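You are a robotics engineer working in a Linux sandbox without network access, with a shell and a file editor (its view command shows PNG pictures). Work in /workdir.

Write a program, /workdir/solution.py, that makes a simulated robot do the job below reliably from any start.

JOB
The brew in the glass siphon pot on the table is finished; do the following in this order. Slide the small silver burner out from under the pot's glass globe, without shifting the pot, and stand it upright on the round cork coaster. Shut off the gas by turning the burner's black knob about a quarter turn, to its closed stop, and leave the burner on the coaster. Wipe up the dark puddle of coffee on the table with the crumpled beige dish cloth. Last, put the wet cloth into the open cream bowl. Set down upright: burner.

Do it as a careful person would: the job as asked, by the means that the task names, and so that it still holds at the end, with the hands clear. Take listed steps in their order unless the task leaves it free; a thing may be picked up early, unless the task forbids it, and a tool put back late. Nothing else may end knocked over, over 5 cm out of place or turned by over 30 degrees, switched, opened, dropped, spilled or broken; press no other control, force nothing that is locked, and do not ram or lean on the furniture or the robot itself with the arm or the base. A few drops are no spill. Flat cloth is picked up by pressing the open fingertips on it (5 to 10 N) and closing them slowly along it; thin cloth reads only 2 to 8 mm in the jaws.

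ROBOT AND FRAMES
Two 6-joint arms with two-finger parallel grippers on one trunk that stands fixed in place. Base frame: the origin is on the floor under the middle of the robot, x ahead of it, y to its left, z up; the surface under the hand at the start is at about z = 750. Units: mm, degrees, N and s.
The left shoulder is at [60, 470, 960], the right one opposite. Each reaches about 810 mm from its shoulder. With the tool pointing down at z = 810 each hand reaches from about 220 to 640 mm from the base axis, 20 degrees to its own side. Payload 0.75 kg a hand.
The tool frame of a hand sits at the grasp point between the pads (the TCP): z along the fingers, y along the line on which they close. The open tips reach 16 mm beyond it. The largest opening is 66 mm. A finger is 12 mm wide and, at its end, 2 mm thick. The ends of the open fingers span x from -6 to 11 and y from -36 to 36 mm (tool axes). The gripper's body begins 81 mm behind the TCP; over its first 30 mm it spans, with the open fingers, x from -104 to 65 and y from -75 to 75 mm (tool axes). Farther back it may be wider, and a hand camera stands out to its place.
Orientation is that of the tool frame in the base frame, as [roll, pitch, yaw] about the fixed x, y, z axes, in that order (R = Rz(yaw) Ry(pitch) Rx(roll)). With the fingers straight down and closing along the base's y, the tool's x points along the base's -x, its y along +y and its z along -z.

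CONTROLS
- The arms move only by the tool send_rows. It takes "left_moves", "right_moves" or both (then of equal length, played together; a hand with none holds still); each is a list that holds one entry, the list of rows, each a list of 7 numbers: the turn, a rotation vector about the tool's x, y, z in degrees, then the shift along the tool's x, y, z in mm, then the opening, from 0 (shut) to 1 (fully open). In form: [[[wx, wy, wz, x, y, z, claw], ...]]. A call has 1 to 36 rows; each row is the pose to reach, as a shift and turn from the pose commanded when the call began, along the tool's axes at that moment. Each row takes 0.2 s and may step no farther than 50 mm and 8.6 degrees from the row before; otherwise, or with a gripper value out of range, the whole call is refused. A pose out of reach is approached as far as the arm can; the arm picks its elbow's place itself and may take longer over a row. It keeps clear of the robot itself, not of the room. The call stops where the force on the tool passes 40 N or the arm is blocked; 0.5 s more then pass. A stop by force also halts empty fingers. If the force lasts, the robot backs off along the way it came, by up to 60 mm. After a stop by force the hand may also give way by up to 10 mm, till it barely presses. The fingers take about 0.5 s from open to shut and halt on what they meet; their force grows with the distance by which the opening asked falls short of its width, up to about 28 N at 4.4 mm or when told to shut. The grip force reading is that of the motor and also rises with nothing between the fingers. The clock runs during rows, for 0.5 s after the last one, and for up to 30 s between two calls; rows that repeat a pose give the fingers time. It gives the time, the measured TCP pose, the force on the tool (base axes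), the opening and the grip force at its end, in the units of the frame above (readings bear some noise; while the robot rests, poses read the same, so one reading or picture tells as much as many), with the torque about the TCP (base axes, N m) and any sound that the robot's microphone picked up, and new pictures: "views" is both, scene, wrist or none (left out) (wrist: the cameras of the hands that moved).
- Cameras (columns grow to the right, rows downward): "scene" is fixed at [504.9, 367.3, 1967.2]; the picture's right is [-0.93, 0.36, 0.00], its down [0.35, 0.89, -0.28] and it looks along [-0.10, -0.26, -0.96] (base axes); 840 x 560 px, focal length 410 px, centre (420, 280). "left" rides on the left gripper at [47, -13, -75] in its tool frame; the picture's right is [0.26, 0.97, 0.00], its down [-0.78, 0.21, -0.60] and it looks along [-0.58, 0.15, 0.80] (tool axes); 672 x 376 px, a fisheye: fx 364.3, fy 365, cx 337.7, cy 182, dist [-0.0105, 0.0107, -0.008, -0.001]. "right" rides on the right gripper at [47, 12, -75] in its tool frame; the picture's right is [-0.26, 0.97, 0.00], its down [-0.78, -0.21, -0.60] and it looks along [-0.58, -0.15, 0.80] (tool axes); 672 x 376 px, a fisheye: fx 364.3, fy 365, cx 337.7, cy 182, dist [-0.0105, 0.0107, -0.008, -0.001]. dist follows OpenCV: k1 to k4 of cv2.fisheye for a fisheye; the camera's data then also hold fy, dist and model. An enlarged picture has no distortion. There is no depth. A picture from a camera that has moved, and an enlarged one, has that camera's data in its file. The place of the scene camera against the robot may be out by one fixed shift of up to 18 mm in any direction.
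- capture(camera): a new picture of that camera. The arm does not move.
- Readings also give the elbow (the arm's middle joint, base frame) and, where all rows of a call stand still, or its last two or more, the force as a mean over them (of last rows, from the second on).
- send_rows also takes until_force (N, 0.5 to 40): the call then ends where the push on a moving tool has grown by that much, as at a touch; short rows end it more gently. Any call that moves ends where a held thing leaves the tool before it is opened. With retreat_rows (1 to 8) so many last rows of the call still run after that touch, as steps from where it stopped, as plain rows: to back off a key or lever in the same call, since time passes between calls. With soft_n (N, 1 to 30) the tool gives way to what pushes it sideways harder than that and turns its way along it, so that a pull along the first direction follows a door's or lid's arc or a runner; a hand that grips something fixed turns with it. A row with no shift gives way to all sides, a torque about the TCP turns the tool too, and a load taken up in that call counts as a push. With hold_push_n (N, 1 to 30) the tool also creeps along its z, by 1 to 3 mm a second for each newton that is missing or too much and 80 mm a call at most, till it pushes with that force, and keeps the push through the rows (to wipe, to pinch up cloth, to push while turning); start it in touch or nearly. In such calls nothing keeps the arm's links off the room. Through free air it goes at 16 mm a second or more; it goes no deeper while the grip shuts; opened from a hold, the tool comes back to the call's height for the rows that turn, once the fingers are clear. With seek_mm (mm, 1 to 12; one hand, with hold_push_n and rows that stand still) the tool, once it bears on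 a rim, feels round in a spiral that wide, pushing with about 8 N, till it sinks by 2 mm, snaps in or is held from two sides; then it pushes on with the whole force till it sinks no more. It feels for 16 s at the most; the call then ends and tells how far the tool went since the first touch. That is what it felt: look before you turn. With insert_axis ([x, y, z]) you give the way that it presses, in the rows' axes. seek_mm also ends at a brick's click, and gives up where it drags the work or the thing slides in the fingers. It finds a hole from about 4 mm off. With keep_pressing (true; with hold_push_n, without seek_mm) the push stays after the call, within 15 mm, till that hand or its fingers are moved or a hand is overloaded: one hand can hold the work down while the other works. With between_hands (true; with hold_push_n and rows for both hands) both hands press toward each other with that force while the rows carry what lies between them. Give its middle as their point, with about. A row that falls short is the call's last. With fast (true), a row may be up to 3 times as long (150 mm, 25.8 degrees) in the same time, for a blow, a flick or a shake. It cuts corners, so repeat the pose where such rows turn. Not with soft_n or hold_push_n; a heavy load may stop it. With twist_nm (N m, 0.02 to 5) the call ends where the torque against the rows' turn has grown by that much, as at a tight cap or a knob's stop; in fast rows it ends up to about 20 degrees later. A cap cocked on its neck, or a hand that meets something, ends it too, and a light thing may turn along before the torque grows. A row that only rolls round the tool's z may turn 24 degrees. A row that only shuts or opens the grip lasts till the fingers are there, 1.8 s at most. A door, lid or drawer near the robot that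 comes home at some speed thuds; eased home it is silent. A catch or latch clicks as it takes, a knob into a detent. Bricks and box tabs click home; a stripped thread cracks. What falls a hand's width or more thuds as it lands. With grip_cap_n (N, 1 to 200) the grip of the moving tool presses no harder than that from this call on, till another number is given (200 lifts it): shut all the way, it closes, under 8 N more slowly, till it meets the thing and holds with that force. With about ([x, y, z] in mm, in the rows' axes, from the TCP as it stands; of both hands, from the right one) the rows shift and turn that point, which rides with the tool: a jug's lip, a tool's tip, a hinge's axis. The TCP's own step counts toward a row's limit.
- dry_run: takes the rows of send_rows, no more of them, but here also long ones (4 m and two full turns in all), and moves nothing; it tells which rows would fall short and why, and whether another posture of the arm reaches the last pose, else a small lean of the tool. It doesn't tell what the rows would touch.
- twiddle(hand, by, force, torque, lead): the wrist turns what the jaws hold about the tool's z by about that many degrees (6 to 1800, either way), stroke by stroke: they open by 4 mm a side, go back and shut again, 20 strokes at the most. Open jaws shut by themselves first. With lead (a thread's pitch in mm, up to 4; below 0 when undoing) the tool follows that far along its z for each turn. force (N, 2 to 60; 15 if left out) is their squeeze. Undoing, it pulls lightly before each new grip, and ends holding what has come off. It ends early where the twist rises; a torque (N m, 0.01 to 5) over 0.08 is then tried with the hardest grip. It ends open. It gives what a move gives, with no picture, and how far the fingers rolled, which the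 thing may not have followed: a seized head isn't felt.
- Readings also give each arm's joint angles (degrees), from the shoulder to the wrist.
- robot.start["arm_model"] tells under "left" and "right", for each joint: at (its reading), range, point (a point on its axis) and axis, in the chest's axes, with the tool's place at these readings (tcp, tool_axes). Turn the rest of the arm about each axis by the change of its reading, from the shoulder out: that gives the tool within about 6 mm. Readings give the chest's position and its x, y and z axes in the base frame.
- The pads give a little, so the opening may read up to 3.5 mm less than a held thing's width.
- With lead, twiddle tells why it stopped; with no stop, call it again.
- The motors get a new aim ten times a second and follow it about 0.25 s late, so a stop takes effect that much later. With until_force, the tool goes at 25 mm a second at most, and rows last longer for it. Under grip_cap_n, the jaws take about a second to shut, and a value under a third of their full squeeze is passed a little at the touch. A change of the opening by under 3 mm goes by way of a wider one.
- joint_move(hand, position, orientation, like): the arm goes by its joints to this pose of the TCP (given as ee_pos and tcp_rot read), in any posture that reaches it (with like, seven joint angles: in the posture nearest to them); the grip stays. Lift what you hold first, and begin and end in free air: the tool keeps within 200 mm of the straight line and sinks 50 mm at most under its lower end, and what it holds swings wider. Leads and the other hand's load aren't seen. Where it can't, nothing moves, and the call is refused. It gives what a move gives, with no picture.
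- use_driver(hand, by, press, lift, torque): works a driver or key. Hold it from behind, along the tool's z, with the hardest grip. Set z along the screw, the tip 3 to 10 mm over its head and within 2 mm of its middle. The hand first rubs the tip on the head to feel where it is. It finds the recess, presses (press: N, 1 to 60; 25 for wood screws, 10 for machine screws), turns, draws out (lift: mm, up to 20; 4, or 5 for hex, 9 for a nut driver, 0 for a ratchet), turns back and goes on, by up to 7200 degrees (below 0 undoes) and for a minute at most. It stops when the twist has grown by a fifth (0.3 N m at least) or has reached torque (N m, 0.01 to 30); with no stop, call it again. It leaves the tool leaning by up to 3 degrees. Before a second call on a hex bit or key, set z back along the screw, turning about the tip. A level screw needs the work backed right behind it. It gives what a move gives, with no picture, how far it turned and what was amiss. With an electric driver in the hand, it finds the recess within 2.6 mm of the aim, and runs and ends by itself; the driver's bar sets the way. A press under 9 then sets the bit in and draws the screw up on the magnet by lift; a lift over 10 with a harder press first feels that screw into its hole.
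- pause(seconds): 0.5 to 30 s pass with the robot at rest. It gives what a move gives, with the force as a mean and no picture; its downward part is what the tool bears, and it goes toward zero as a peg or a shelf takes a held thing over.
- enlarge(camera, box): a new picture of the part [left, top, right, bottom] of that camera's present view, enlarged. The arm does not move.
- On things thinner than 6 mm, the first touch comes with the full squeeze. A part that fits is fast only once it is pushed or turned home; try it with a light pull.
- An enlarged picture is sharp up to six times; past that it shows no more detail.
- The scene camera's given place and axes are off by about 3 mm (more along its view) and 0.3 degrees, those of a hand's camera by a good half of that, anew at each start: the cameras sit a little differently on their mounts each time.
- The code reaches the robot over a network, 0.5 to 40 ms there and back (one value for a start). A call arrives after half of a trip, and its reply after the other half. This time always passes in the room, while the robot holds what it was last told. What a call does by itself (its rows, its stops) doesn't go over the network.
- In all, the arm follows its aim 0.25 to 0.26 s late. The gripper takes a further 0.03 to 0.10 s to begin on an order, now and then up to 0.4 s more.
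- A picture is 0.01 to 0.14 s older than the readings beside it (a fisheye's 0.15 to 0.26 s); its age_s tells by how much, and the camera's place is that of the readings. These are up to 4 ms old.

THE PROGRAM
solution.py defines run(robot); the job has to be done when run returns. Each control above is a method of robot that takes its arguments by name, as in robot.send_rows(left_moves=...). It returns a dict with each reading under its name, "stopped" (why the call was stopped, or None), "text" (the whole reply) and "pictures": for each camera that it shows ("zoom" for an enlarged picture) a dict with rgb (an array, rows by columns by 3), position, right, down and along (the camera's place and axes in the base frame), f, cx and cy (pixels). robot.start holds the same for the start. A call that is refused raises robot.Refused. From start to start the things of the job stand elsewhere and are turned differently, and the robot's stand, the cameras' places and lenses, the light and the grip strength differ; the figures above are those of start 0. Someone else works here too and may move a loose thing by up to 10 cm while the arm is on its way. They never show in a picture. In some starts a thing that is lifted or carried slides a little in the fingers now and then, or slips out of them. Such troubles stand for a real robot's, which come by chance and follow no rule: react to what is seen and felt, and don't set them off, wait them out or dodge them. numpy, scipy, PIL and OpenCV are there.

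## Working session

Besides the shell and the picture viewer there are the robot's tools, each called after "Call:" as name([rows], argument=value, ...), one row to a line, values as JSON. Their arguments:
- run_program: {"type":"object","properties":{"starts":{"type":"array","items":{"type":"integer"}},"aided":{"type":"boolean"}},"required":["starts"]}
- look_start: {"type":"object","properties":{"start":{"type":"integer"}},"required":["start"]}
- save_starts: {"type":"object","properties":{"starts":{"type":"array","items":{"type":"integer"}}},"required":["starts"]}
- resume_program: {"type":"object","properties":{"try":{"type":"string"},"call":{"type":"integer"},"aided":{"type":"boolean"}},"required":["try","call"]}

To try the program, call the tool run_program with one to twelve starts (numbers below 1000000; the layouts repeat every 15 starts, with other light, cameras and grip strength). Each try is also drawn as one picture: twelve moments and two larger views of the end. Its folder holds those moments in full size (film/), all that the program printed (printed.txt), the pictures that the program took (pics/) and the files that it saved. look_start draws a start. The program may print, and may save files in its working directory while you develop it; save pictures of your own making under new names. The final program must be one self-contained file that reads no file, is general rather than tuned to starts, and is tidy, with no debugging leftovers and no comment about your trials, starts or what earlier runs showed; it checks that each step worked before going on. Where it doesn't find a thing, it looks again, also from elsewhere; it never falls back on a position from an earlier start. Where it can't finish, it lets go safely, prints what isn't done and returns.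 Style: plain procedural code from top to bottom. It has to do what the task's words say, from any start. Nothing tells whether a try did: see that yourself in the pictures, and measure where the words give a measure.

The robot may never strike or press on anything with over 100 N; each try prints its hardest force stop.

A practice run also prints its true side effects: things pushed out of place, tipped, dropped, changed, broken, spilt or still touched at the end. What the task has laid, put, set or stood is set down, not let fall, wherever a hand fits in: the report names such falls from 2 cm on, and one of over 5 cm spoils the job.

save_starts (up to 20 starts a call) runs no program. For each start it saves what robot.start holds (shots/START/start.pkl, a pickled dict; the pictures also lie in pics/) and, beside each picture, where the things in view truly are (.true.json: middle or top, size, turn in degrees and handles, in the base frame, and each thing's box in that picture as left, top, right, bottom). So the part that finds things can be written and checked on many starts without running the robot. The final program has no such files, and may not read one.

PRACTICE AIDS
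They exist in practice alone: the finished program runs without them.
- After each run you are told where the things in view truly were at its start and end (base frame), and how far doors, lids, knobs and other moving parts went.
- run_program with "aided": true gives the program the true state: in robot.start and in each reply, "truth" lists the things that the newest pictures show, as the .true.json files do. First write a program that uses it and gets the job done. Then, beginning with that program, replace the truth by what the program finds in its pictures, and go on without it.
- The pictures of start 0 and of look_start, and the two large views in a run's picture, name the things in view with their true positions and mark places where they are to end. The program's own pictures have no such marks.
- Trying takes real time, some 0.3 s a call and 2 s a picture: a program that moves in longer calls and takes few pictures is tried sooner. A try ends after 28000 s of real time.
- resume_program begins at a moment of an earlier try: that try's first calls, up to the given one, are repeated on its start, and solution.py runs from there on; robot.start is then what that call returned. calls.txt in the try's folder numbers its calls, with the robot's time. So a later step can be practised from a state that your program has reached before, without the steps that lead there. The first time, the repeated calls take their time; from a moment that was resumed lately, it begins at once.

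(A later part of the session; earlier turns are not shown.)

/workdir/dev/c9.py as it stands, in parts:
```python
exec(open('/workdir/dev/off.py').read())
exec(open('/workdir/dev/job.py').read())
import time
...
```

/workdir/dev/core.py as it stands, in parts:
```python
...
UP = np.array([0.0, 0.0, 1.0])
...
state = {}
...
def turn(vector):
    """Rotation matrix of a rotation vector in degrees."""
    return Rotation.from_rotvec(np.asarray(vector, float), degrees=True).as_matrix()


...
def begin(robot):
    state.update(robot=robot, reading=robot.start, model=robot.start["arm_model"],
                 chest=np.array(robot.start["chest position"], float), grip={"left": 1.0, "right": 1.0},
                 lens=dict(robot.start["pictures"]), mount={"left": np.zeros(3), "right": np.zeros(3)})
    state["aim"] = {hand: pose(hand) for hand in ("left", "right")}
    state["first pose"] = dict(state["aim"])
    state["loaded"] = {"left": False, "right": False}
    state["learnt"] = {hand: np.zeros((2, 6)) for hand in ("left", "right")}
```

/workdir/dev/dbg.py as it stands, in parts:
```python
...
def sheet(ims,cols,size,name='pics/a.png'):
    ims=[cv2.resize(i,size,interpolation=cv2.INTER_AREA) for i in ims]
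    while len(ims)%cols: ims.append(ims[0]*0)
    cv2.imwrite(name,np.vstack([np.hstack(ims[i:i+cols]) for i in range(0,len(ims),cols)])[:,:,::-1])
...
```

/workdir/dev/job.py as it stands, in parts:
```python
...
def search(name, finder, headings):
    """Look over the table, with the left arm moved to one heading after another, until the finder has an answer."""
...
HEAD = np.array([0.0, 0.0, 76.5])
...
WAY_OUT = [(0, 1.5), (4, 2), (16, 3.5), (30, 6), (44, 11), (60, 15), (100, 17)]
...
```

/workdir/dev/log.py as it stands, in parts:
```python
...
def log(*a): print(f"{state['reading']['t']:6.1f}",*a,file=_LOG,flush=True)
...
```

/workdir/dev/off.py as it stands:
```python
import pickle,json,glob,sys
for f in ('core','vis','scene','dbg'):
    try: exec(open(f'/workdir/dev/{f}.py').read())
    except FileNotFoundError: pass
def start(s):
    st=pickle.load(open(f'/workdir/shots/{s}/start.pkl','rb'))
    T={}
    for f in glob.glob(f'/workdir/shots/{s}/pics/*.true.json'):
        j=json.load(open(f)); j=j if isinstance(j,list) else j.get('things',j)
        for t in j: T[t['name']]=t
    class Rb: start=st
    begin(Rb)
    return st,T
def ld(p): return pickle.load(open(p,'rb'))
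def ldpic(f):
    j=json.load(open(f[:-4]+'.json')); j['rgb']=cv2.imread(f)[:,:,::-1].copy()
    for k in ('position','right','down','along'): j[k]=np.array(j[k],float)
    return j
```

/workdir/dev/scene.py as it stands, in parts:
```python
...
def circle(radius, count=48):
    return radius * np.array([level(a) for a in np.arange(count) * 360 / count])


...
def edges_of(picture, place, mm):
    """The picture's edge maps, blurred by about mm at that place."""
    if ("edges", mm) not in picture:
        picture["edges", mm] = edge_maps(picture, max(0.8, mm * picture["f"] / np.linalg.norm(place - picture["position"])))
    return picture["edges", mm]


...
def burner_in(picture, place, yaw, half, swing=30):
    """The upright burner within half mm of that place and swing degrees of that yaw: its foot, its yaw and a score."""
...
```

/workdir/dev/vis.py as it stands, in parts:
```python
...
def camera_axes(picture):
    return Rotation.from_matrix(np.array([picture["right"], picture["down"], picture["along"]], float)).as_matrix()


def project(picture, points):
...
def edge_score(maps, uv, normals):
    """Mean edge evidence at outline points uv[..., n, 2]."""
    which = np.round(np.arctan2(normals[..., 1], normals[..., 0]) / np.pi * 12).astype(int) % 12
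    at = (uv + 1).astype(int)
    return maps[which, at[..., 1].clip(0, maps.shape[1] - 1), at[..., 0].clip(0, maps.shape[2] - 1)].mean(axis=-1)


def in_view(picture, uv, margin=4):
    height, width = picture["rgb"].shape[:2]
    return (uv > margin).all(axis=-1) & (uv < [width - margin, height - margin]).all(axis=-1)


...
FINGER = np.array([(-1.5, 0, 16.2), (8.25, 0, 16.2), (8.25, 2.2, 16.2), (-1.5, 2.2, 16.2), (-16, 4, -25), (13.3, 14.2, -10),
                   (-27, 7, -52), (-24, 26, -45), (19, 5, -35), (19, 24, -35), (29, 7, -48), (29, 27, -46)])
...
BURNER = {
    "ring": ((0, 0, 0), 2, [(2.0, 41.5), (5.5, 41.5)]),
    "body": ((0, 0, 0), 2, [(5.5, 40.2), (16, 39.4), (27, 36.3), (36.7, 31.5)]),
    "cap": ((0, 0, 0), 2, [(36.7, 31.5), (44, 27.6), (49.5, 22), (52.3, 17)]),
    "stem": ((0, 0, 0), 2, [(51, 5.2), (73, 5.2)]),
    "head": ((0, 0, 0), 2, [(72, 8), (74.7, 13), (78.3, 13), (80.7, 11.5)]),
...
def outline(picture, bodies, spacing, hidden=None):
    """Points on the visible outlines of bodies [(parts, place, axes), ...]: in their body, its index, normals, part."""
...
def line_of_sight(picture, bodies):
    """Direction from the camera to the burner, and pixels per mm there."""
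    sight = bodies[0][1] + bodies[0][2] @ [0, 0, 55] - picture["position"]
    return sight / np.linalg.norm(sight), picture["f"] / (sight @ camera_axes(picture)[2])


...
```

View /workdir/pics/a.png

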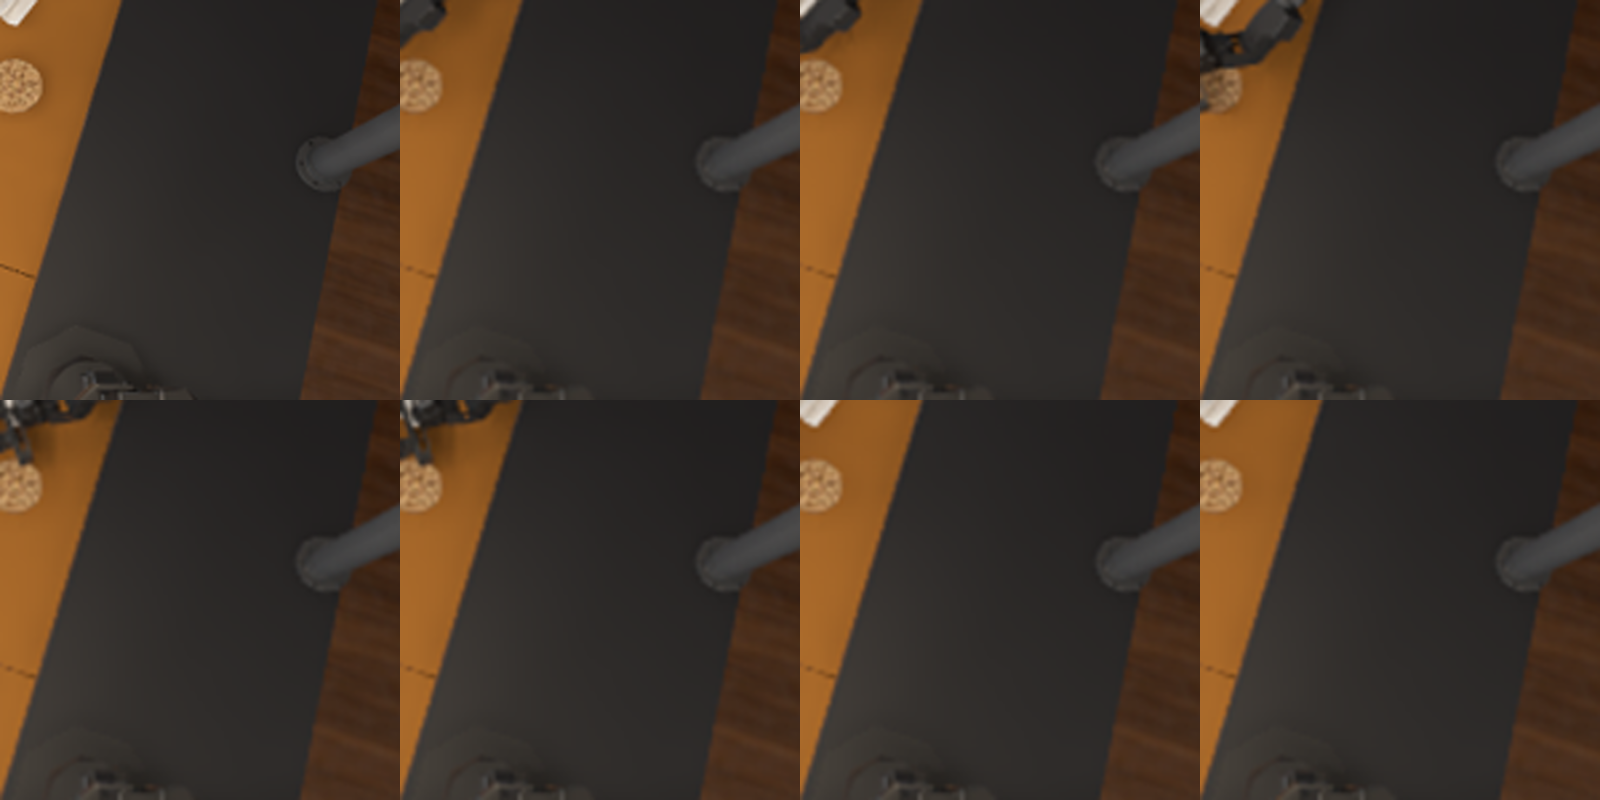

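View /workdir/pics/b.png

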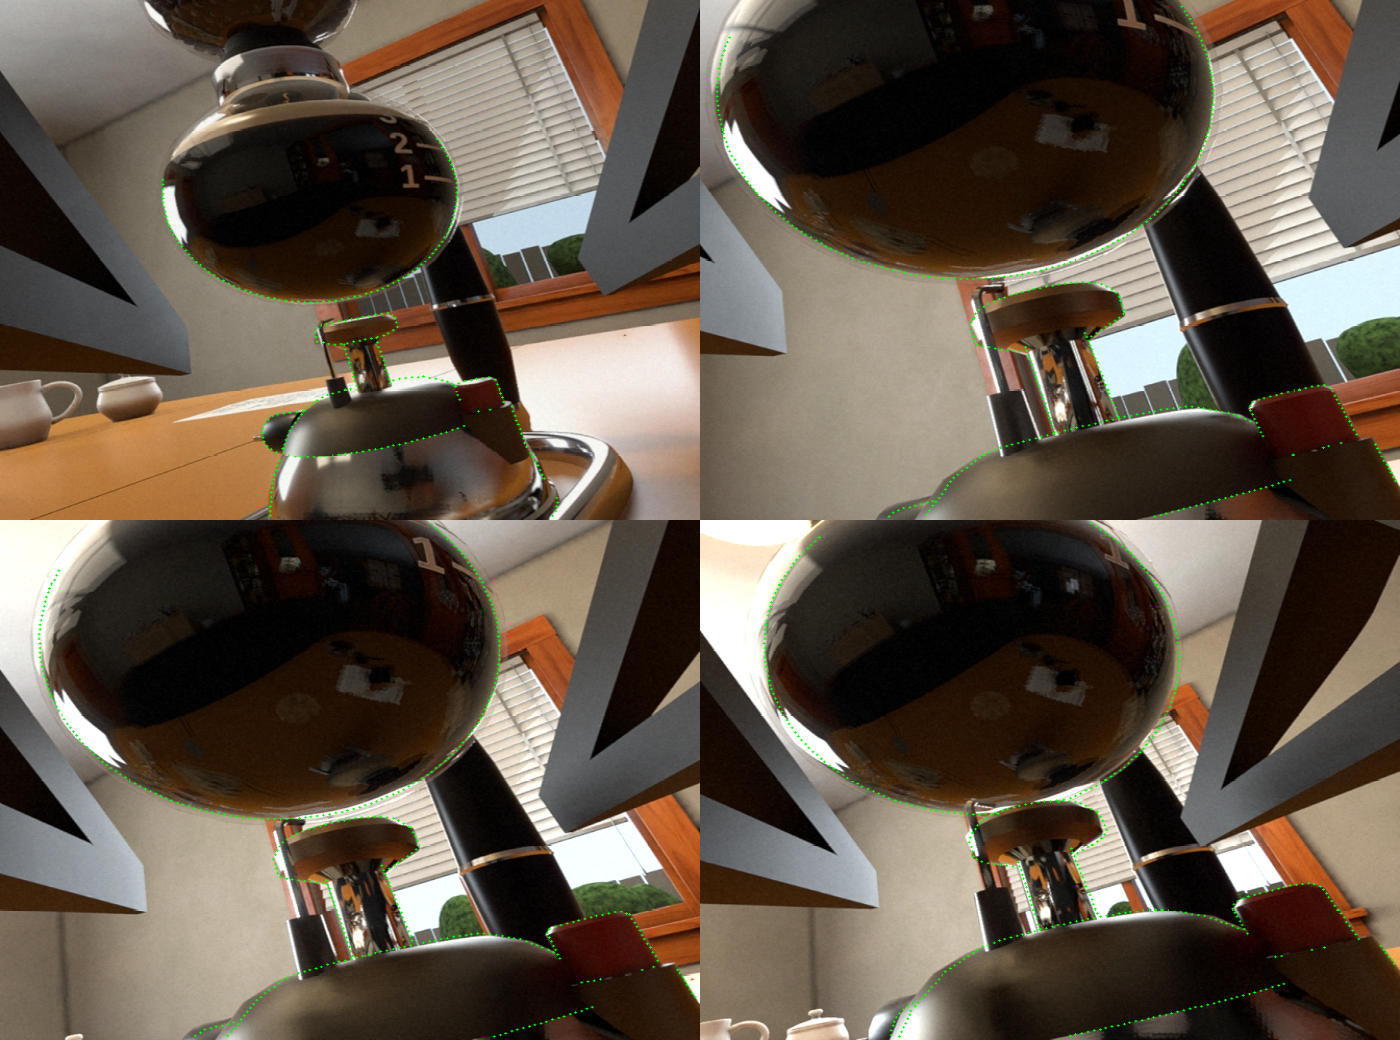

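```bash
cd /workdir; cat > dev/c13.py <<'E'
exec(open('/workdir/dev/off.py').read())
exec(open('/workdir/dev/job.py').read())
import re,sys
for run in sorted(glob.glob('runs/01[3-9]*')+glob.glob('runs/02*')):
    try: L=open(run+'/log.txt').read().splitlines()
    except: continue
    k=None; grip=None; sl=[]
    for i,l in enumerate(L):
        m=re.search(r'match (\d+)',l)
        if m: k=int(m.group(1))
        if 'grip r 0.00' in l:
            grip=np.array(l.split('[')[1].strip('] ').split(),float); sl=[x for x in L[i:i+9] if 'steer' in x][:4]; break
    if grip is None: continue
    d=ld(f'{run}/see{k}.pkl')
    if len(d['b'])<2: continue
    s=int(run.split('start')[1])
    if s>34: s%=15
    st,T=start(s)
    z=d['z']; R0=state['first pose']['right'][1]
    R=(np.linalg.inv(camera_axes(state['lens']['right'])@R0)@camera_axes(z)).T
    (_,bp,bR),(_,gp,gR)=d['b']; G=gp+gR@[0,0,137.6]
    head=R.T@(bp+bR@HEAD-grip)
    out=''
    for dist,h in [(0,0)]+WAY_OUT[:5]:
        c=1e9
        for side in (1,-1):
            C=((FINGER+[0,12.5,0])*[1,side,1])@R.T+grip+[-dist,0,h]
            P=np.concatenate([np.linspace(C[a],C[b],40) for a,b in ((0,4),(3,4),(4,6),(0,3))])
            c=min(c,np.linalg.norm(P-G,axis=1).min()-47.7)
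        out+=' %.1f'%c
    print(run[5:],'head in hand',head.round(1),'pot-burner',(bR.T@(gp-bp)).round(1),'clear',out,'|',' '.join(re.search(r'F \[(.*?)\]',x).group(1).replace(' ','').replace('.',',') for x in sl if 'F [' in x))
E
python3 dev/c13.py
```

```text
013_start0 head in hand [ 2.3  0.7 10. ] pot-burner [-2.2 -0.7  0. ] clear  1.9 0.6 1.6 3.2 6.0 7.8 | 15,18,-18, 14,16,-17, 13,16,-16, 13,18,-16,
014_start1 head in hand [ 2.9 -0.5  6.4] pot-burner [-1.9 -0.1 -0. ] clear  1.1 -0.1 0.6 3.0 6.4 8.5 | 15,14,-16, 14,13,-17, 14,13,-16, 14,13,-17,
014_start2 head in hand [ 1.2 -0.5  7.4] pot-burner [-0.5 -1.1 -0. ] clear  3.0 1.8 2.1 4.1 7.1 9.1 | 14,15,-15, 13,14,-16, 12,14,-16, 11,15,-15,
014_start3 head in hand [1.9 0.  8.9] pot-burner [-2.7 -1.1 -0. ] clear  2.2 1.0 1.9 4.3 7.9 10.7 | 15,14,-17, 14,15,-15, 14,14,-16, 13,13,-16,
019_start11 head in hand [2.4 0.4 8.3] pot-burner [-2.  -0.5  0. ] clear  1.7 0.5 1.1 2.6 5.2 6.8 | 14,17,-17, 12,15,-18, 12,16,-15, 12,15,-17,
019_start3 head in hand [1.7 0.  6.3] pot-burner [ 0.1 -0.2  0. ] clear  2.5 1.2 1.7 4.2 8.0 10.9 | 16,14,-17, 15,15,-16, 14,15,-16, 13,13,-17,
020_start11 head in hand [1.7 0.2 7.3] pot-burner [ 0.2 -0.1  0. ] clear  2.8 1.5 1.8 3.5 6.3 8.1 | 14,15,-11, 12,16,-17, 12,15,-17, 11,14,-16,
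020_start13 head in hand [-0.3  1.4  5.6] pot-burner [ 0.1  0.  -0. ] clear  4.3 3.0 3.7 5.6 8.5 10.3 | 18,18,-16, 17,19,-16, 16,17,-17, 15,17,-16,
020_start5 head in hand [ 2.7 -0.8  7. ] pot-burner [ 0.3 -0.   0. ] clear  2.0 0.7 1.0 2.8 5.7 7.6 | 22,24,-12, 20,23,-18, 18,22,-17, 15,20,-16,
020_start8 head in hand [1.1 0.3 7.4] pot-burner [ 0.1 -0.1 -0. ] clear  3.6 2.3 2.7 4.2 6.9 8.4 | 12,13,-16, 12,11,-16, 10,12,-16, 11,12,-16,
021_start11 head in hand [ 1.1 -0.5  5.4] pot-burner [-0.2 -0.2  0. ] clear  2.6 1.3 1.6 3.3 6.1 7.9 | 12,14,-18, 12,16,-17, 12,15,-17, 12,14,-16,
021_start12 head in hand [-0.1 -0.7  5.1] pot-burner [-2.  -0.2  0. ] clear  2.6 1.3 2.2 4.1 7.2 9.4 | 14,17,-16, 15,17,-16, 13,17,-16, 12,16,-16,
021_start26 head in hand [ 1.5 -0.5  7.8] pot-burner [ 0.3 -0.   0. ] clear  3.1 1.8 2.1 3.9 6.8 8.6 | 13,15,-10, 12,15,-11, 12,15,-16, 12,15,-16,
021_start4 head in hand [ 3.  -0.6  6.7] pot-burner [-0.3 -1.2 -0. ] clear  1.4 0.1 0.3 1.9 4.5 6.1 | 18,22,-11, 20,19,-17, 18,17,-16, 15,18,-17,
```

```bash
cd /workdir; python3 - <<'E'
exec(open('/workdir/dev/off.py').read())
ims=[]
for n in ('006_scene','033_scene'):
    p=ldpic(f'runs/021_start4/pics/{n}.png'); u,v=project(p,np.array([520,60,800.])).astype(int)
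    ims.append(cv2.resize(p['rgb'][v-60:v+50,u-55:u+55],(550,550),interpolation=cv2.INTER_CUBIC))
for n in ('007_zoom','045_zoom','048_zoom','066_zoom'):
    ims.append(ldpic(f'runs/021_start4/pics/{n}.png')['rgb'])
sheet(ims,3,(520,520),'pics/a.png')
E
```

```text
(no output)
```

View /workdir/pics/a.png

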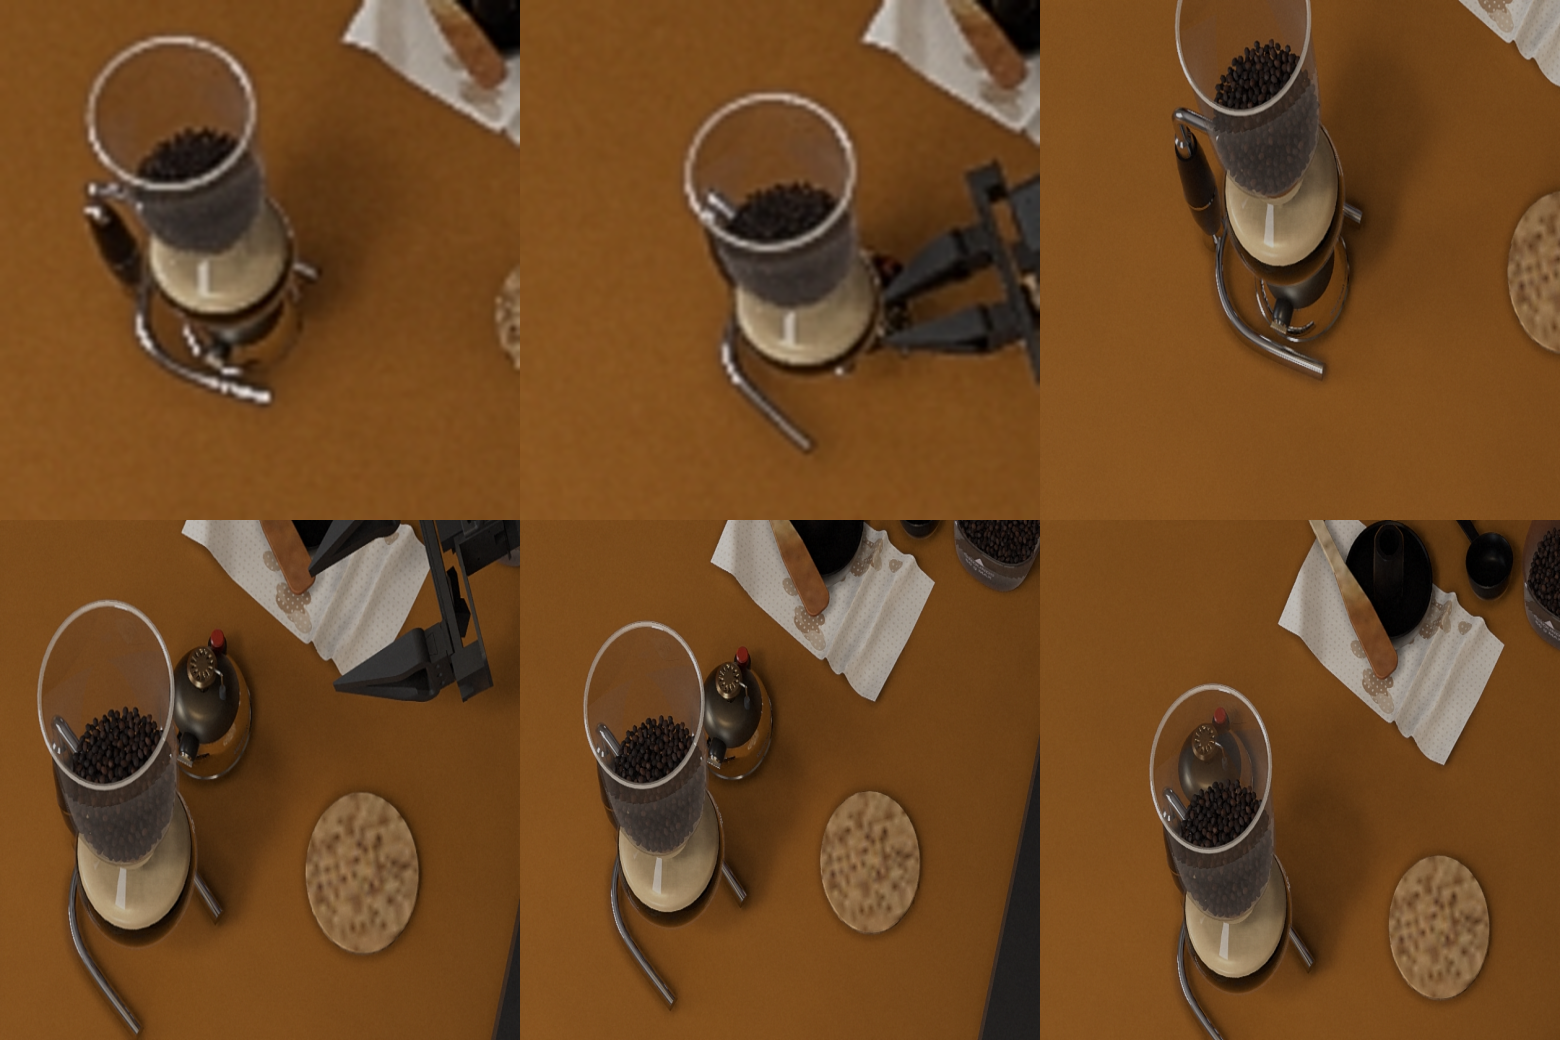

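```bash
cd /workdir; grep -v "pic " runs/021_start26/log.txt | cut -c1-170 | sed -n 30,150p | grep -v "match.*reach 6"; grep -E "room_needed|SHORT|STOP|stroke_rolls|knob_angle" runs/021_start11/log.txt runs/021_start12/log.txt | cut -c1-150
```

```text
  50.0 coaster_in  -> ([ 229. -123.  756.] 0.15) 
  52.9   steer r [372. -25. 849.] err [-0.5  0.5  0. ] F [  5.  12. -16.] op 25.2 j5 -69 L [-0.2  0.  -0.1  0. ] 
  52.9 bring_aside  -> True 
  54.3   steer r [372. -24. 846.] err [0.5 1.5 1.5] F [ -2. -10.   7.] op 25.2 j5 -70 L [-0.2  0.  -0.1  0. ] 
  55.6   steer r [372. -24. 844.] err [ 0.  -0.2  0.9] F [-0.  2.  3.] op 25.2 j5 -70 L [-0.2  0.  -0.1  0. ] 
  57.0   steer r [372. -24. 841.] err [-0.3  1.2  1. ] F [ -4. -12.   6.] op 25.2 j5 -70 L [-0.2  0.  -0.1  0. ] 
  58.3   steer r [372. -24. 839.] err [0.1 0.1 1.4] F [ -3. -12.   6.] op 25.2 j5 -70 L [-0.2  0.  -0.1  0. ] 
  59.7   steer r [372. -24. 836.] err [0.4 0.1 0.6] F [ -4. -11.   7.] op 25.2 j5 -70 L [-0.2  0.  -0.1  0. ] 
  61.0   steer r [372. -24. 834.] err [ 0.4 -0.2  1.9] F [-2. -8.  7.] op 25.0 j5 -70 L [-0.2  0.  -0.1  0. ] 
  62.2 SHORT ["right hand out of reach, approached as far as the arm can: row 3 (row 3: the arm would meet the robot's body; short by 3.0 mm and 0.0 degrees)"]
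  62.2   steer r [372. -24. 831.] err [ 1.2 -0.3  4.7] F [-1. -2.  4.] op 25.0 j5 -70 L [-0.2  0.  -0.1  0. ] STOP
  62.2 touch_down (right [371.6 -24.3 846.2] R[-9.8 95.7 11.2] 817.20) -> 835.90 
  64.0   grip r 0.65 op 43.0 0.1 [373.1 -25.4 836.7]
  65.7   steer r [361. -28. 877.] err [1.1 0.4 2.8] F [  4.  13. -12.] op 43.0 j5 -70 L [-0.3  0.  -0.1  0.3] 
  67.3   steer r [313. -39. 947.] err [-0.5 -2.4  1.2] F [ 3. 16. -9.] op 66.0 j5 -64 L [-0.2  0.  -0.1 -0.2] 
  67.3 burner_in  -> ([393.8 -43.1 750. ] -21.71 0.58) 
  67.3 coaster_in  -> ([389.8 -48.1 756. ] 0.01) 
  69.1   swing r [312. -41. 948.] q [ 81.  24. 110.  85. -64. -47.]
  73.7   steer r [ 429. -153.  870.] err [-0.1  0.1  1.3] F [-16.  -5.   3.] op 66.0 j5 -65 L [-0.2  0.1  0.1 -0.2] 
  73.7 match 5 reach 36 q 0.75 [359.6 -35.7 741.9] [ -2.9   3.2 -22.5] moved [-34.2   7.4  -8.1]
  73.7 burner_in  -> ([393.6 -43.2 750. ] -22.46 0.59) 
  80.2   steer r [383. -90. 824.] err [ 0.5 -0.7 -0.2] F [-13.  -9.   5.] op 66.0 j5 -55 L [-0.2  0.   0.2 -0.2] 
  86.9   steer r [379. -58. 824.] err [ 0.  -0.3 -0.5] F [ 6.  3. -8.] op 66.0 j5 -53 L [-0.5  0.1 -0.1 -0.2] 
  92.1   steer r [372. -38. 825.] err [-0.6 -0.   0.8] F [14. 11. -8.] op 66.0 j5 -52 L [-0.4  0.2 -0.  -0. ] 
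  95.3   grip r 0.00 op 25.2 19.7 [370.6 -39.1 825.9]
  95.3 grasp_burner  -> [367.7 -37.  741.7] [5.0s]
  97.3   steer r [371. -39. 843.] err [1.4 1.  4.7] F [  6.   4. -11.] op 25.2 j5 -53 L [ 0.   0.3 -0.  -0. ] 
  97.3 slide_out  -> True 
  97.3 coaster_in  -> ([ 227. -125.  756.] 0.69) 
  97.3 room_needed  -> [4. 0. 0.] 
 101.3   steer r [ 208. -121.  843.] err [ 1.2 -0.3  0.4] F [ 11.  10. -11.] op 25.2 j5 -33 L [ 0.1  0.3 -0.   0. ] 
 101.3 burner_in  -> ([ 229.7 -124.8  767.4] -43.50 0.31) 
 101.3 coaster_in  -> ([ 228. -125.  756.] 0.28) 
 101.3 bring_over_coaster  -> True 
 103.4   steer r [ 209. -122.  840.] err [0.3 0.6 1.4] F [ 1. -1.  5.] op 25.2 j5 -33 L [ 0.1  0.3 -0.   0. ] 
 104.8   steer r [ 209. -122.  838.] err [-0.2 -0.4  0.8] F [-3. -2.  3.] op 25.2 j5 -33 L [ 0.1  0.3 -0.   0. ] 
 106.2   steer r [ 209. -122.  835.] err [1.2 0.2 1.3] F [-4. -9.  4.] op 25.2 j5 -33 L [ 0.1  0.3 -0.   0. ] 
 107.5   steer r [ 209. -122.  833.] err [1.8 1.7 3.3] F [ -5. -10.   4.] op 25.2 j5 -32 L [ 0.1  0.3 -0.   0. ] 
 109.1   steer r [ 209. -122.  830.] err [2.5 1.8 5. ] F [-0.  0.  9.] op 25.2 j5 -33 L [ 0.1  0.3 -0.   0. ] 
 109.1 touch_down (right [ 208.9 -121.6  840.3] R[-113.8   96.2   46.2] 811.30) -> 835.30 
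 110.8   grip r 0.65 op 43.2 0.0 [ 210.9 -120.2  834.3]
 112.6   steer r [ 214. -132.  874.] err [-1.9 -1.5 -5.7] F [ 3.  8. -9.] op 43.2 j5 -35 L [-0.4  0.3 -0.  -0.2] 
 114.7   steer r [ 225. -180.  944.] err [3.1 0.2 2.9] F [1. 2. 7.] op 66.0 j5 -71 L [-0.4  0.3  0.2 -0. ] 
 114.7 burner_in  -> ([ 235.7 -125.3  756. ] -8.89 0.38) 
 118.0   swing r [ 454. -401. 1020.] q [ 10. -12. 148.  -1. -35.   0.]
 118.0 burner_in  -> ([ 234.7 -126.3  756. ] 148.61 0.42) [18.4s]
 118.0 coaster_in  -> ([ 227.7 -123.3  756. ] 0.28) 
 139.7   swing r [ 332. -301.  956.] q [   0.   20.  117. -122.  -98.   38.]
 141.7   steer r [ 291. -227.  876.] err [ 0.4 -0.7  0.6] F [13.  3. -8.] op 66.0 j5 -67 L [-0.2  0.3  0.2 -0.1] 
 141.7 match 9 reach 36 q 0.62 [ 200.4 -121.4  752.1] [  3.5   4.5 148.6] moved [-34.3   4.9  -3.9]
 141.7 burner_in  -> ([ 235.4 -126.4  756. ] 148.57 0.43) 
 149.7   steer r [ 235. -170.  834.] err [-0.6 -0.5  0.1] F [  3.   3. -10.] op 66.0 j5 -52 L [-0.5  0.3 -0.2 -0. ] 
 153.7   steer r [ 224. -142.  833.] err [-0.1  0.6  0.4] F [-7. -9.  4.] op 66.0 j5 -49 L [-0.5 -0.   0.4 -0. ] 
 157.7   steer r [ 214. -123.  833.] err [0.3 0.6 0.5] F [10.  8. -8.] op 66.0 j5 -47 L [-0.5  0.2  0.2  0.1] 
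 161.2   grip r 0.00 op 25.0 19.8 [ 214.  -122.   834.2]
 161.2 grasp_burner  -> [ 208.2 -121.8  750.6] [5.4s]
 162.8   steer r [ 214. -122.  845.] err [1.2 0.7 2.7] F [  0.  -0. -14.] op 25.0 j5 -47 L [0.1 0.3 0.2 0.1] 
 162.8 slide_out  -> True 
 162.8 coaster_in  -> ([ 227.7 -121.3  756. ] 0.08) 
 162.8 room_needed  -> [19.  0.  0.] 
 169.0   steer r [ 223. -123.  845.] err [-0.1  0.4  0. ] F [  1.  -1. -12.] op 25.0 j5 -18 L [ 0.   0.4  0.2 -0.1] 
 169.0 burner_in  -> ([ 243.6 -135.4  767. ] 106.41 0.37) 
 169.0 coaster_in  -> ([ 227.7 -124.3  756. ] 0.27) 
 169.0 room_needed  -> [19.  0.  0.] 
 173.0   steer r [ 226. -112.  845.] err [-0.5 -0.7 -0.5] F [  4.  -2. -11.] op 25.0 j5 -15 L [ 0.1  0.2  0.1 -0.1] 
 173.0 burner_in  -> ([ 242.7 -125.5  766.5] 101.91 0.36) 
 173.0 coaster_in  -> ([ 227.7 -123.3  756. ] 0.25) 
 173.0 room_needed  -> [16.  0.  0.] 
 176.8   steer r [ 227. -110.  845.] err [-0.8  0.3 -0.7] F [-2. -2.  2.] op 25.0 j5 -16 L [ 0.1  0.3  0.  -0.2] 
 176.8 burner_in  -> ([ 243.4 -123.5  766.3] 104.91 0.41) 
 176.8 coaster_in  -> ([ 227.7 -123.3  756. ] 0.20) 
 176.8 bring_over_coaster  -> True [2.6s]
 179.0   steer r [ 226. -110.  842.] err [-0.1  0.2  1. ] F [-1. -0.  5.] op 25.0 j5 -17 L [ 0.1  0.3  0.  -0.2] 
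 180.4   steer r [ 226. -110.  839.] err [0.  0.6 1.4] F [-0. -1.  6.] op 25.0 j5 -17 L [ 0.1  0.3  0.  -0.2] 
 181.7   steer r [ 226. -110.  836.] err [0.  0.8 1.9] F [0. 0. 7.] op 25.0 j5 -18 L [ 0.1  0.3  0.  -0.2] 
 183.1   steer r [ 226. -110.  834.] err [0.6 2.1 4.4] F [-0. -0.  7.] op 25.0 j5 -18 L [ 0.1  0.3  0.  -0.2] 
 184.6   steer r [ 226. -110.  832.] err [0.7 2.6 6.5] F [-0. -2. 10.] op 25.0 j5 -18 L [ 0.1  0.3  0.  -0.2] 
 184.6 touch_down (right [ 226.  -109.7  841.5] R[-82.9 115.   36.6] 812.50) -> 838.00 
 187.2   grip r 0.65 op 43.0 0.1 [ 227.4 -107.   838.4]
 189.0   steer r [ 224. -119.  878.] err [-0.2  0.1 -3.1] F [ 7. 10. -8.] op 43.0 j5 -12 L [-0.4  0.3  0.  -0.1] 
 191.2   steer r [ 211. -167.  948.] err [2.2 0.1 0.1] F [  6.  11. -10.] op 66.0 j5 -50 L [-0.5  0.3  0.   0. ] 
 191.2 burner_in  -> ([ 244.9 -121.5  756. ] 105.13 0.51) 
 191.2 coaster_in  -> ([ 228.9 -122.5  756. ] 0.22) 
 193.1   swing r [ 213. -167.  948.] q [ 49.  -9. 161. -32. -50.  15.]
 196.1   steer r [ 299. -223.  876.] err [-1.6 -0.3  0.6] F [-11.  -1.   2.] op 66.0 j5 -67 L [-0.5  0.3  0.1  0. ] 
 196.1 match 13 reach 36 q 0.62 [ 208.5 -114.9  751.5] [ 1.7  5.6 86.5] moved [-36.4   6.6  -4.5]
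 196.1 burner_in  -> ([ 245.  -121.4  756. ] 97.04 0.50) 
 202.7   steer r [ 244. -165.  834.] err [-0.1  0.1 -0. ] F [  9.   6. -10.] op 66.0 j5 -53 L [-0.6  0.3 -0.1  0.3] 
 205.3   steer r [ 234. -136.  833.] err [ 0.1 -0.6  0.2] F [-7. -8.  6.] op 66.0 j5 -50 L [-0.6  0.2  0.   0.3] 
 207.8   steer r [ 225. -117.  833.] err [-0.   0.1  0.1] F [-7. -8.  5.] op 66.0 j5 -48 L [-0.6  0.3 -0.1  0.3] 
 211.4   grip r 0.00 op 25.0 20.9 [ 224.8 -115.6  832.9]
 211.4 grasp_burner  -> [ 217.5 -116.   750.7] [5.2s]
 213.0   steer r [ 225. -116.  844.] err [1.2 1.6 4.1] F [  1.  -0. -15.] op 25.0 j5 -49 L [-0.1  0.3 -0.1  0.3] 
 213.0 slide_out  -> True 
 213.0 coaster_in  -> ([ 228.9 -120.5  756. ] 0.08) 
 213.0 room_needed  -> [19.  0.  0.] 
 219.2   steer r [ 226. -122.  844.] err [-0.6  0.7  0.8] F [-4. -8.  4.] op 25.0 j5 -19 L [-0.   0.4  0.   0.2] 
 219.2 burner_in  -> ([ 243.3 -134.3  767.8] 22.26 0.41) 
 219.2 coaster_in  -> ([ 229.9 -121.5  756. ] 0.28) 
 219.2 room_needed  -> [4. 0. 0.] 
 223.3   steer r [ 217. -105.  844.] err [-0.2 -0.2 -0.4] F [-8. -7.  4.] op 25.0 j5 -37 L [-0.   0.4 -0.   0.2] 
 223.3 burner_in  -> ([ 238.2 -111.7  766.6] 26.76 0.38) 
 223.3 coaster_in  -> ([ 229.9 -120.5  756. ] 0.21) 
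 223.3 room_needed  -> [4. 0. 0.] 
 227.1   steer r [ 213. -111.  844.] err [-0.9 -0.2  0.1] F [-11.  -8.   2.] op 25.0 j5 -55 L [-0.   0.2  0.1  0.2] 
 227.1 burner_in  -> ([ 231.5 -113.7  767.1] 41.76 0.34) 
 227.1 coaster_in  -> ([ 229.9 -120.5  756. ] 0.27) 
 227.1 room_needed  -> [4. 0. 0.] 
 229.9   steer r [ 214. -117.  844.] err [ 0.1 -0.9  0.8] F [-10.  -8.   1.] op 25.0 j5 -62 L [-0.   0.1  0.4  0.2] 
 229.9 burner_in  -> ([ 233.  -119.9  767.8] 32.76 0.36) 
 229.9 coaster_in  -> ([ 229.9 -120.5  756. ] 0.30) 
 229.9 room_needed  -> [4. 0. 0.] 
runs/021_start11/log.txt:  61.2 SHORT ["right hand out of reach, approached as far as the arm can: row 3 (row 3: the arm would meet the robot's body; 
runs/021_start11/log.txt:  61.2   steer r [374. -25. 832.] err [0.  2.2 3.4] F [ 2. -1.  5.] op 24.6 j5 -69 L [-0.  -0.1  0.  -0.1] STOP
runs/021_start11/log.txt:  98.8 room_needed  -> [4. 0. 0.] 
runs/021_start11/log.txt: 104.2 room_needed  -> [4. 0. 0.] 
runs/021_start11/log.txt: 136.4 knob_angle  -> (90.00 0.70) 
runs/021_start11/log.txt: 136.4 stroke_rolls  -> (-28.00 28.00) 
runs/021_start11/log.txt: 156.6 knob_angle  -> (28.50 0.60) 
runs/021_start11/log.txt: 156.6 stroke_rolls  -> (-23.25 23.25) 
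runs/021_start11/log.txt: 178.2 knob_angle  -> (-1.50 0.58) 
runs/021_start12/log.txt: 108.2 room_needed  -> [4. 0. 0.] 
runs/021_start12/log.txt: 143.8 knob_angle  -> (90.00 0.71) 
runs/021_start12/log.txt: 143.8 stroke_rolls  -> (-28.00 28.00) 
runs/021_start12/log.txt: 169.3 knob_angle  -> (33.00 0.61) 
runs/021_start12/log.txt: 169.3 stroke_rolls  -> (-25.50 25.50) 
runs/021_start12/log.txt: 198.4 knob_angle  -> (1.50 0.57) 
```

```bash
cd /workdir; grep -B1 "burner_in" runs/021_start26/log.txt | cut -c1-120 | head -30; python3 - <<'E'
exec(open('/workdir/dev/off.py').read())
ims=[]
for f in sorted(glob.glob('runs/021_start26/pics/*_zoom.png')):
    p=ldpic(f)
    if p['position'][2]>1500:
        uv=project(p,np.array([230,-124,790.]))
        if in_view(p,uv,50):
            s=p['f']/1250*75
            M=np.array([[s/200,0,uv[0]-s],[0,s/200,uv[1]-s]]); im=cv2.warpAffine(p['rgb'],M,(400,400),flags=cv2.WARP_INVERSE_MAP|cv2.INTER_CUBIC)
            im=np.clip(im*1.5,0,255).astype(np.uint8); cv2.putText(im,f[-12:-9],(5,20),0,0.7,(0,255,0),2); ims.append(im)
sheet(ims[:8],4,(400,400),'pics/a.png')
E
```

```text
  67.3     pic 12 enlarge scene
  67.3 burner_in  -> ([393.8 -43.1 750. ] -21.71 0.58) 
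--
  73.7     pic 14 enlarge scene
  73.7 burner_in  -> ([393.6 -43.2 750. ] -22.46 0.59) 
--
 101.3     pic 19 enlarge scene
 101.3 burner_in  -> ([ 229.7 -124.8  767.4] -43.50 0.31) 
--
 114.7     pic 20 enlarge scene
 114.7 burner_in  -> ([ 235.7 -125.3  756. ] -8.89 0.38) 
--
 118.0     pic 21 enlarge scene
 118.0 burner_in  -> ([ 234.7 -126.3  756. ] 148.61 0.42) [18.4s]
--
 141.7     pic 23 enlarge scene
 141.7 burner_in  -> ([ 235.4 -126.4  756. ] 148.57 0.43) 
--
 169.0     pic 28 enlarge scene
 169.0 burner_in  -> ([ 243.6 -135.4  767. ] 106.41 0.37) 
--
 173.0     pic 29 enlarge scene
 173.0 burner_in  -> ([ 242.7 -125.5  766.5] 101.91 0.36) 
--
 176.8     pic 30 enlarge scene
 176.8 burner_in  -> ([ 243.4 -123.5  766.3] 104.91 0.41) 
--
 191.2     pic 31 enlarge scene
 191.2 burner_in  -> ([ 244.9 -121.5  756. ] 105.13 0.51) 
--
```

View /workdir/pics/a.png

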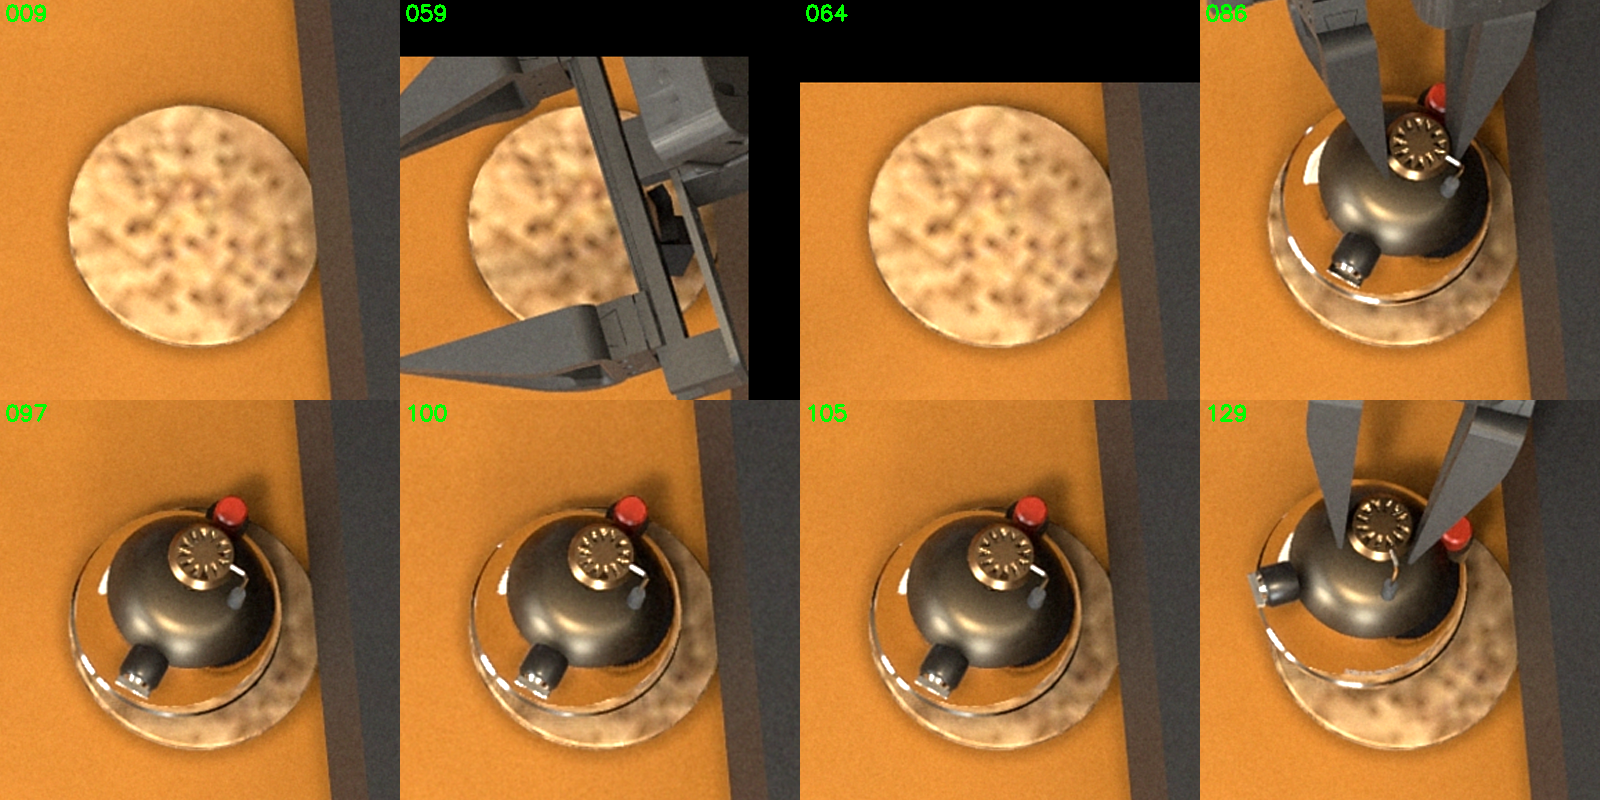

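```bash
cd /workdir; python3 - <<'E'
exec(open('/workdir/dev/off.py').read())
st,T=start(26)
p=ldpic('runs/021_start26/pics/100_zoom.png'); ims=[]
for yaw in (-30,148):
    pl,y,s=burner_in(p,np.array([235,-126,756.]),yaw,6,6); print(pl,y,s)
    b=[(BURNER,pl,turn(UP*y))]; e=outline(p,b,2.5*line_of_sight(p,b)[1])
    uv=project(p,pl+e[0]@b[0][2].T); m=edges_of(p,pl,0.7)
    for n in BURNER: 
        k=e[3]==n
        if k.any(): print('  ',n,k.sum(),'%.2f'%edge_score(m,uv[k],e[2][k]))
    c=project(p,pl+[0,0,35]); sc=p['f']/1250*60
    M=np.array([[sc/350,0,c[0]-sc],[0,sc/350,c[1]-sc]]); im=cv2.warpAffine(p['rgb'],M,(700,700),flags=cv2.WARP_INVERSE_MAP|cv2.INTER_CUBIC)
    for u in (uv-0.5-M[:,2])*350/sc: cv2.circle(im,(int(u[0]),int(u[1])),2,(0,255,0),-1)
    ims.append(im)
sheet(ims,2,(700,700),'pics/a.png'); print(p['rgb'].shape,p['f'])
E
```

```text
[ 234.5 -127.   756. ] -31.5 0.49266770482063293
   ring 48 0.49
   body 42 0.55
   cap 64 0.52
   head 34 0.38
   knob 23 0.52
   igniter 13 0.40
   socket 1 0.00
[ 235.  -126.5  756. ] 148.0 0.4363894760608673
   ring 48 0.39
   body 40 0.46
   cap 64 0.54
   head 34 0.49
   knob 17 0.13
   igniter 17 0.27
   socket 1 0.77
(560, 840, 3) 1991.6
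```

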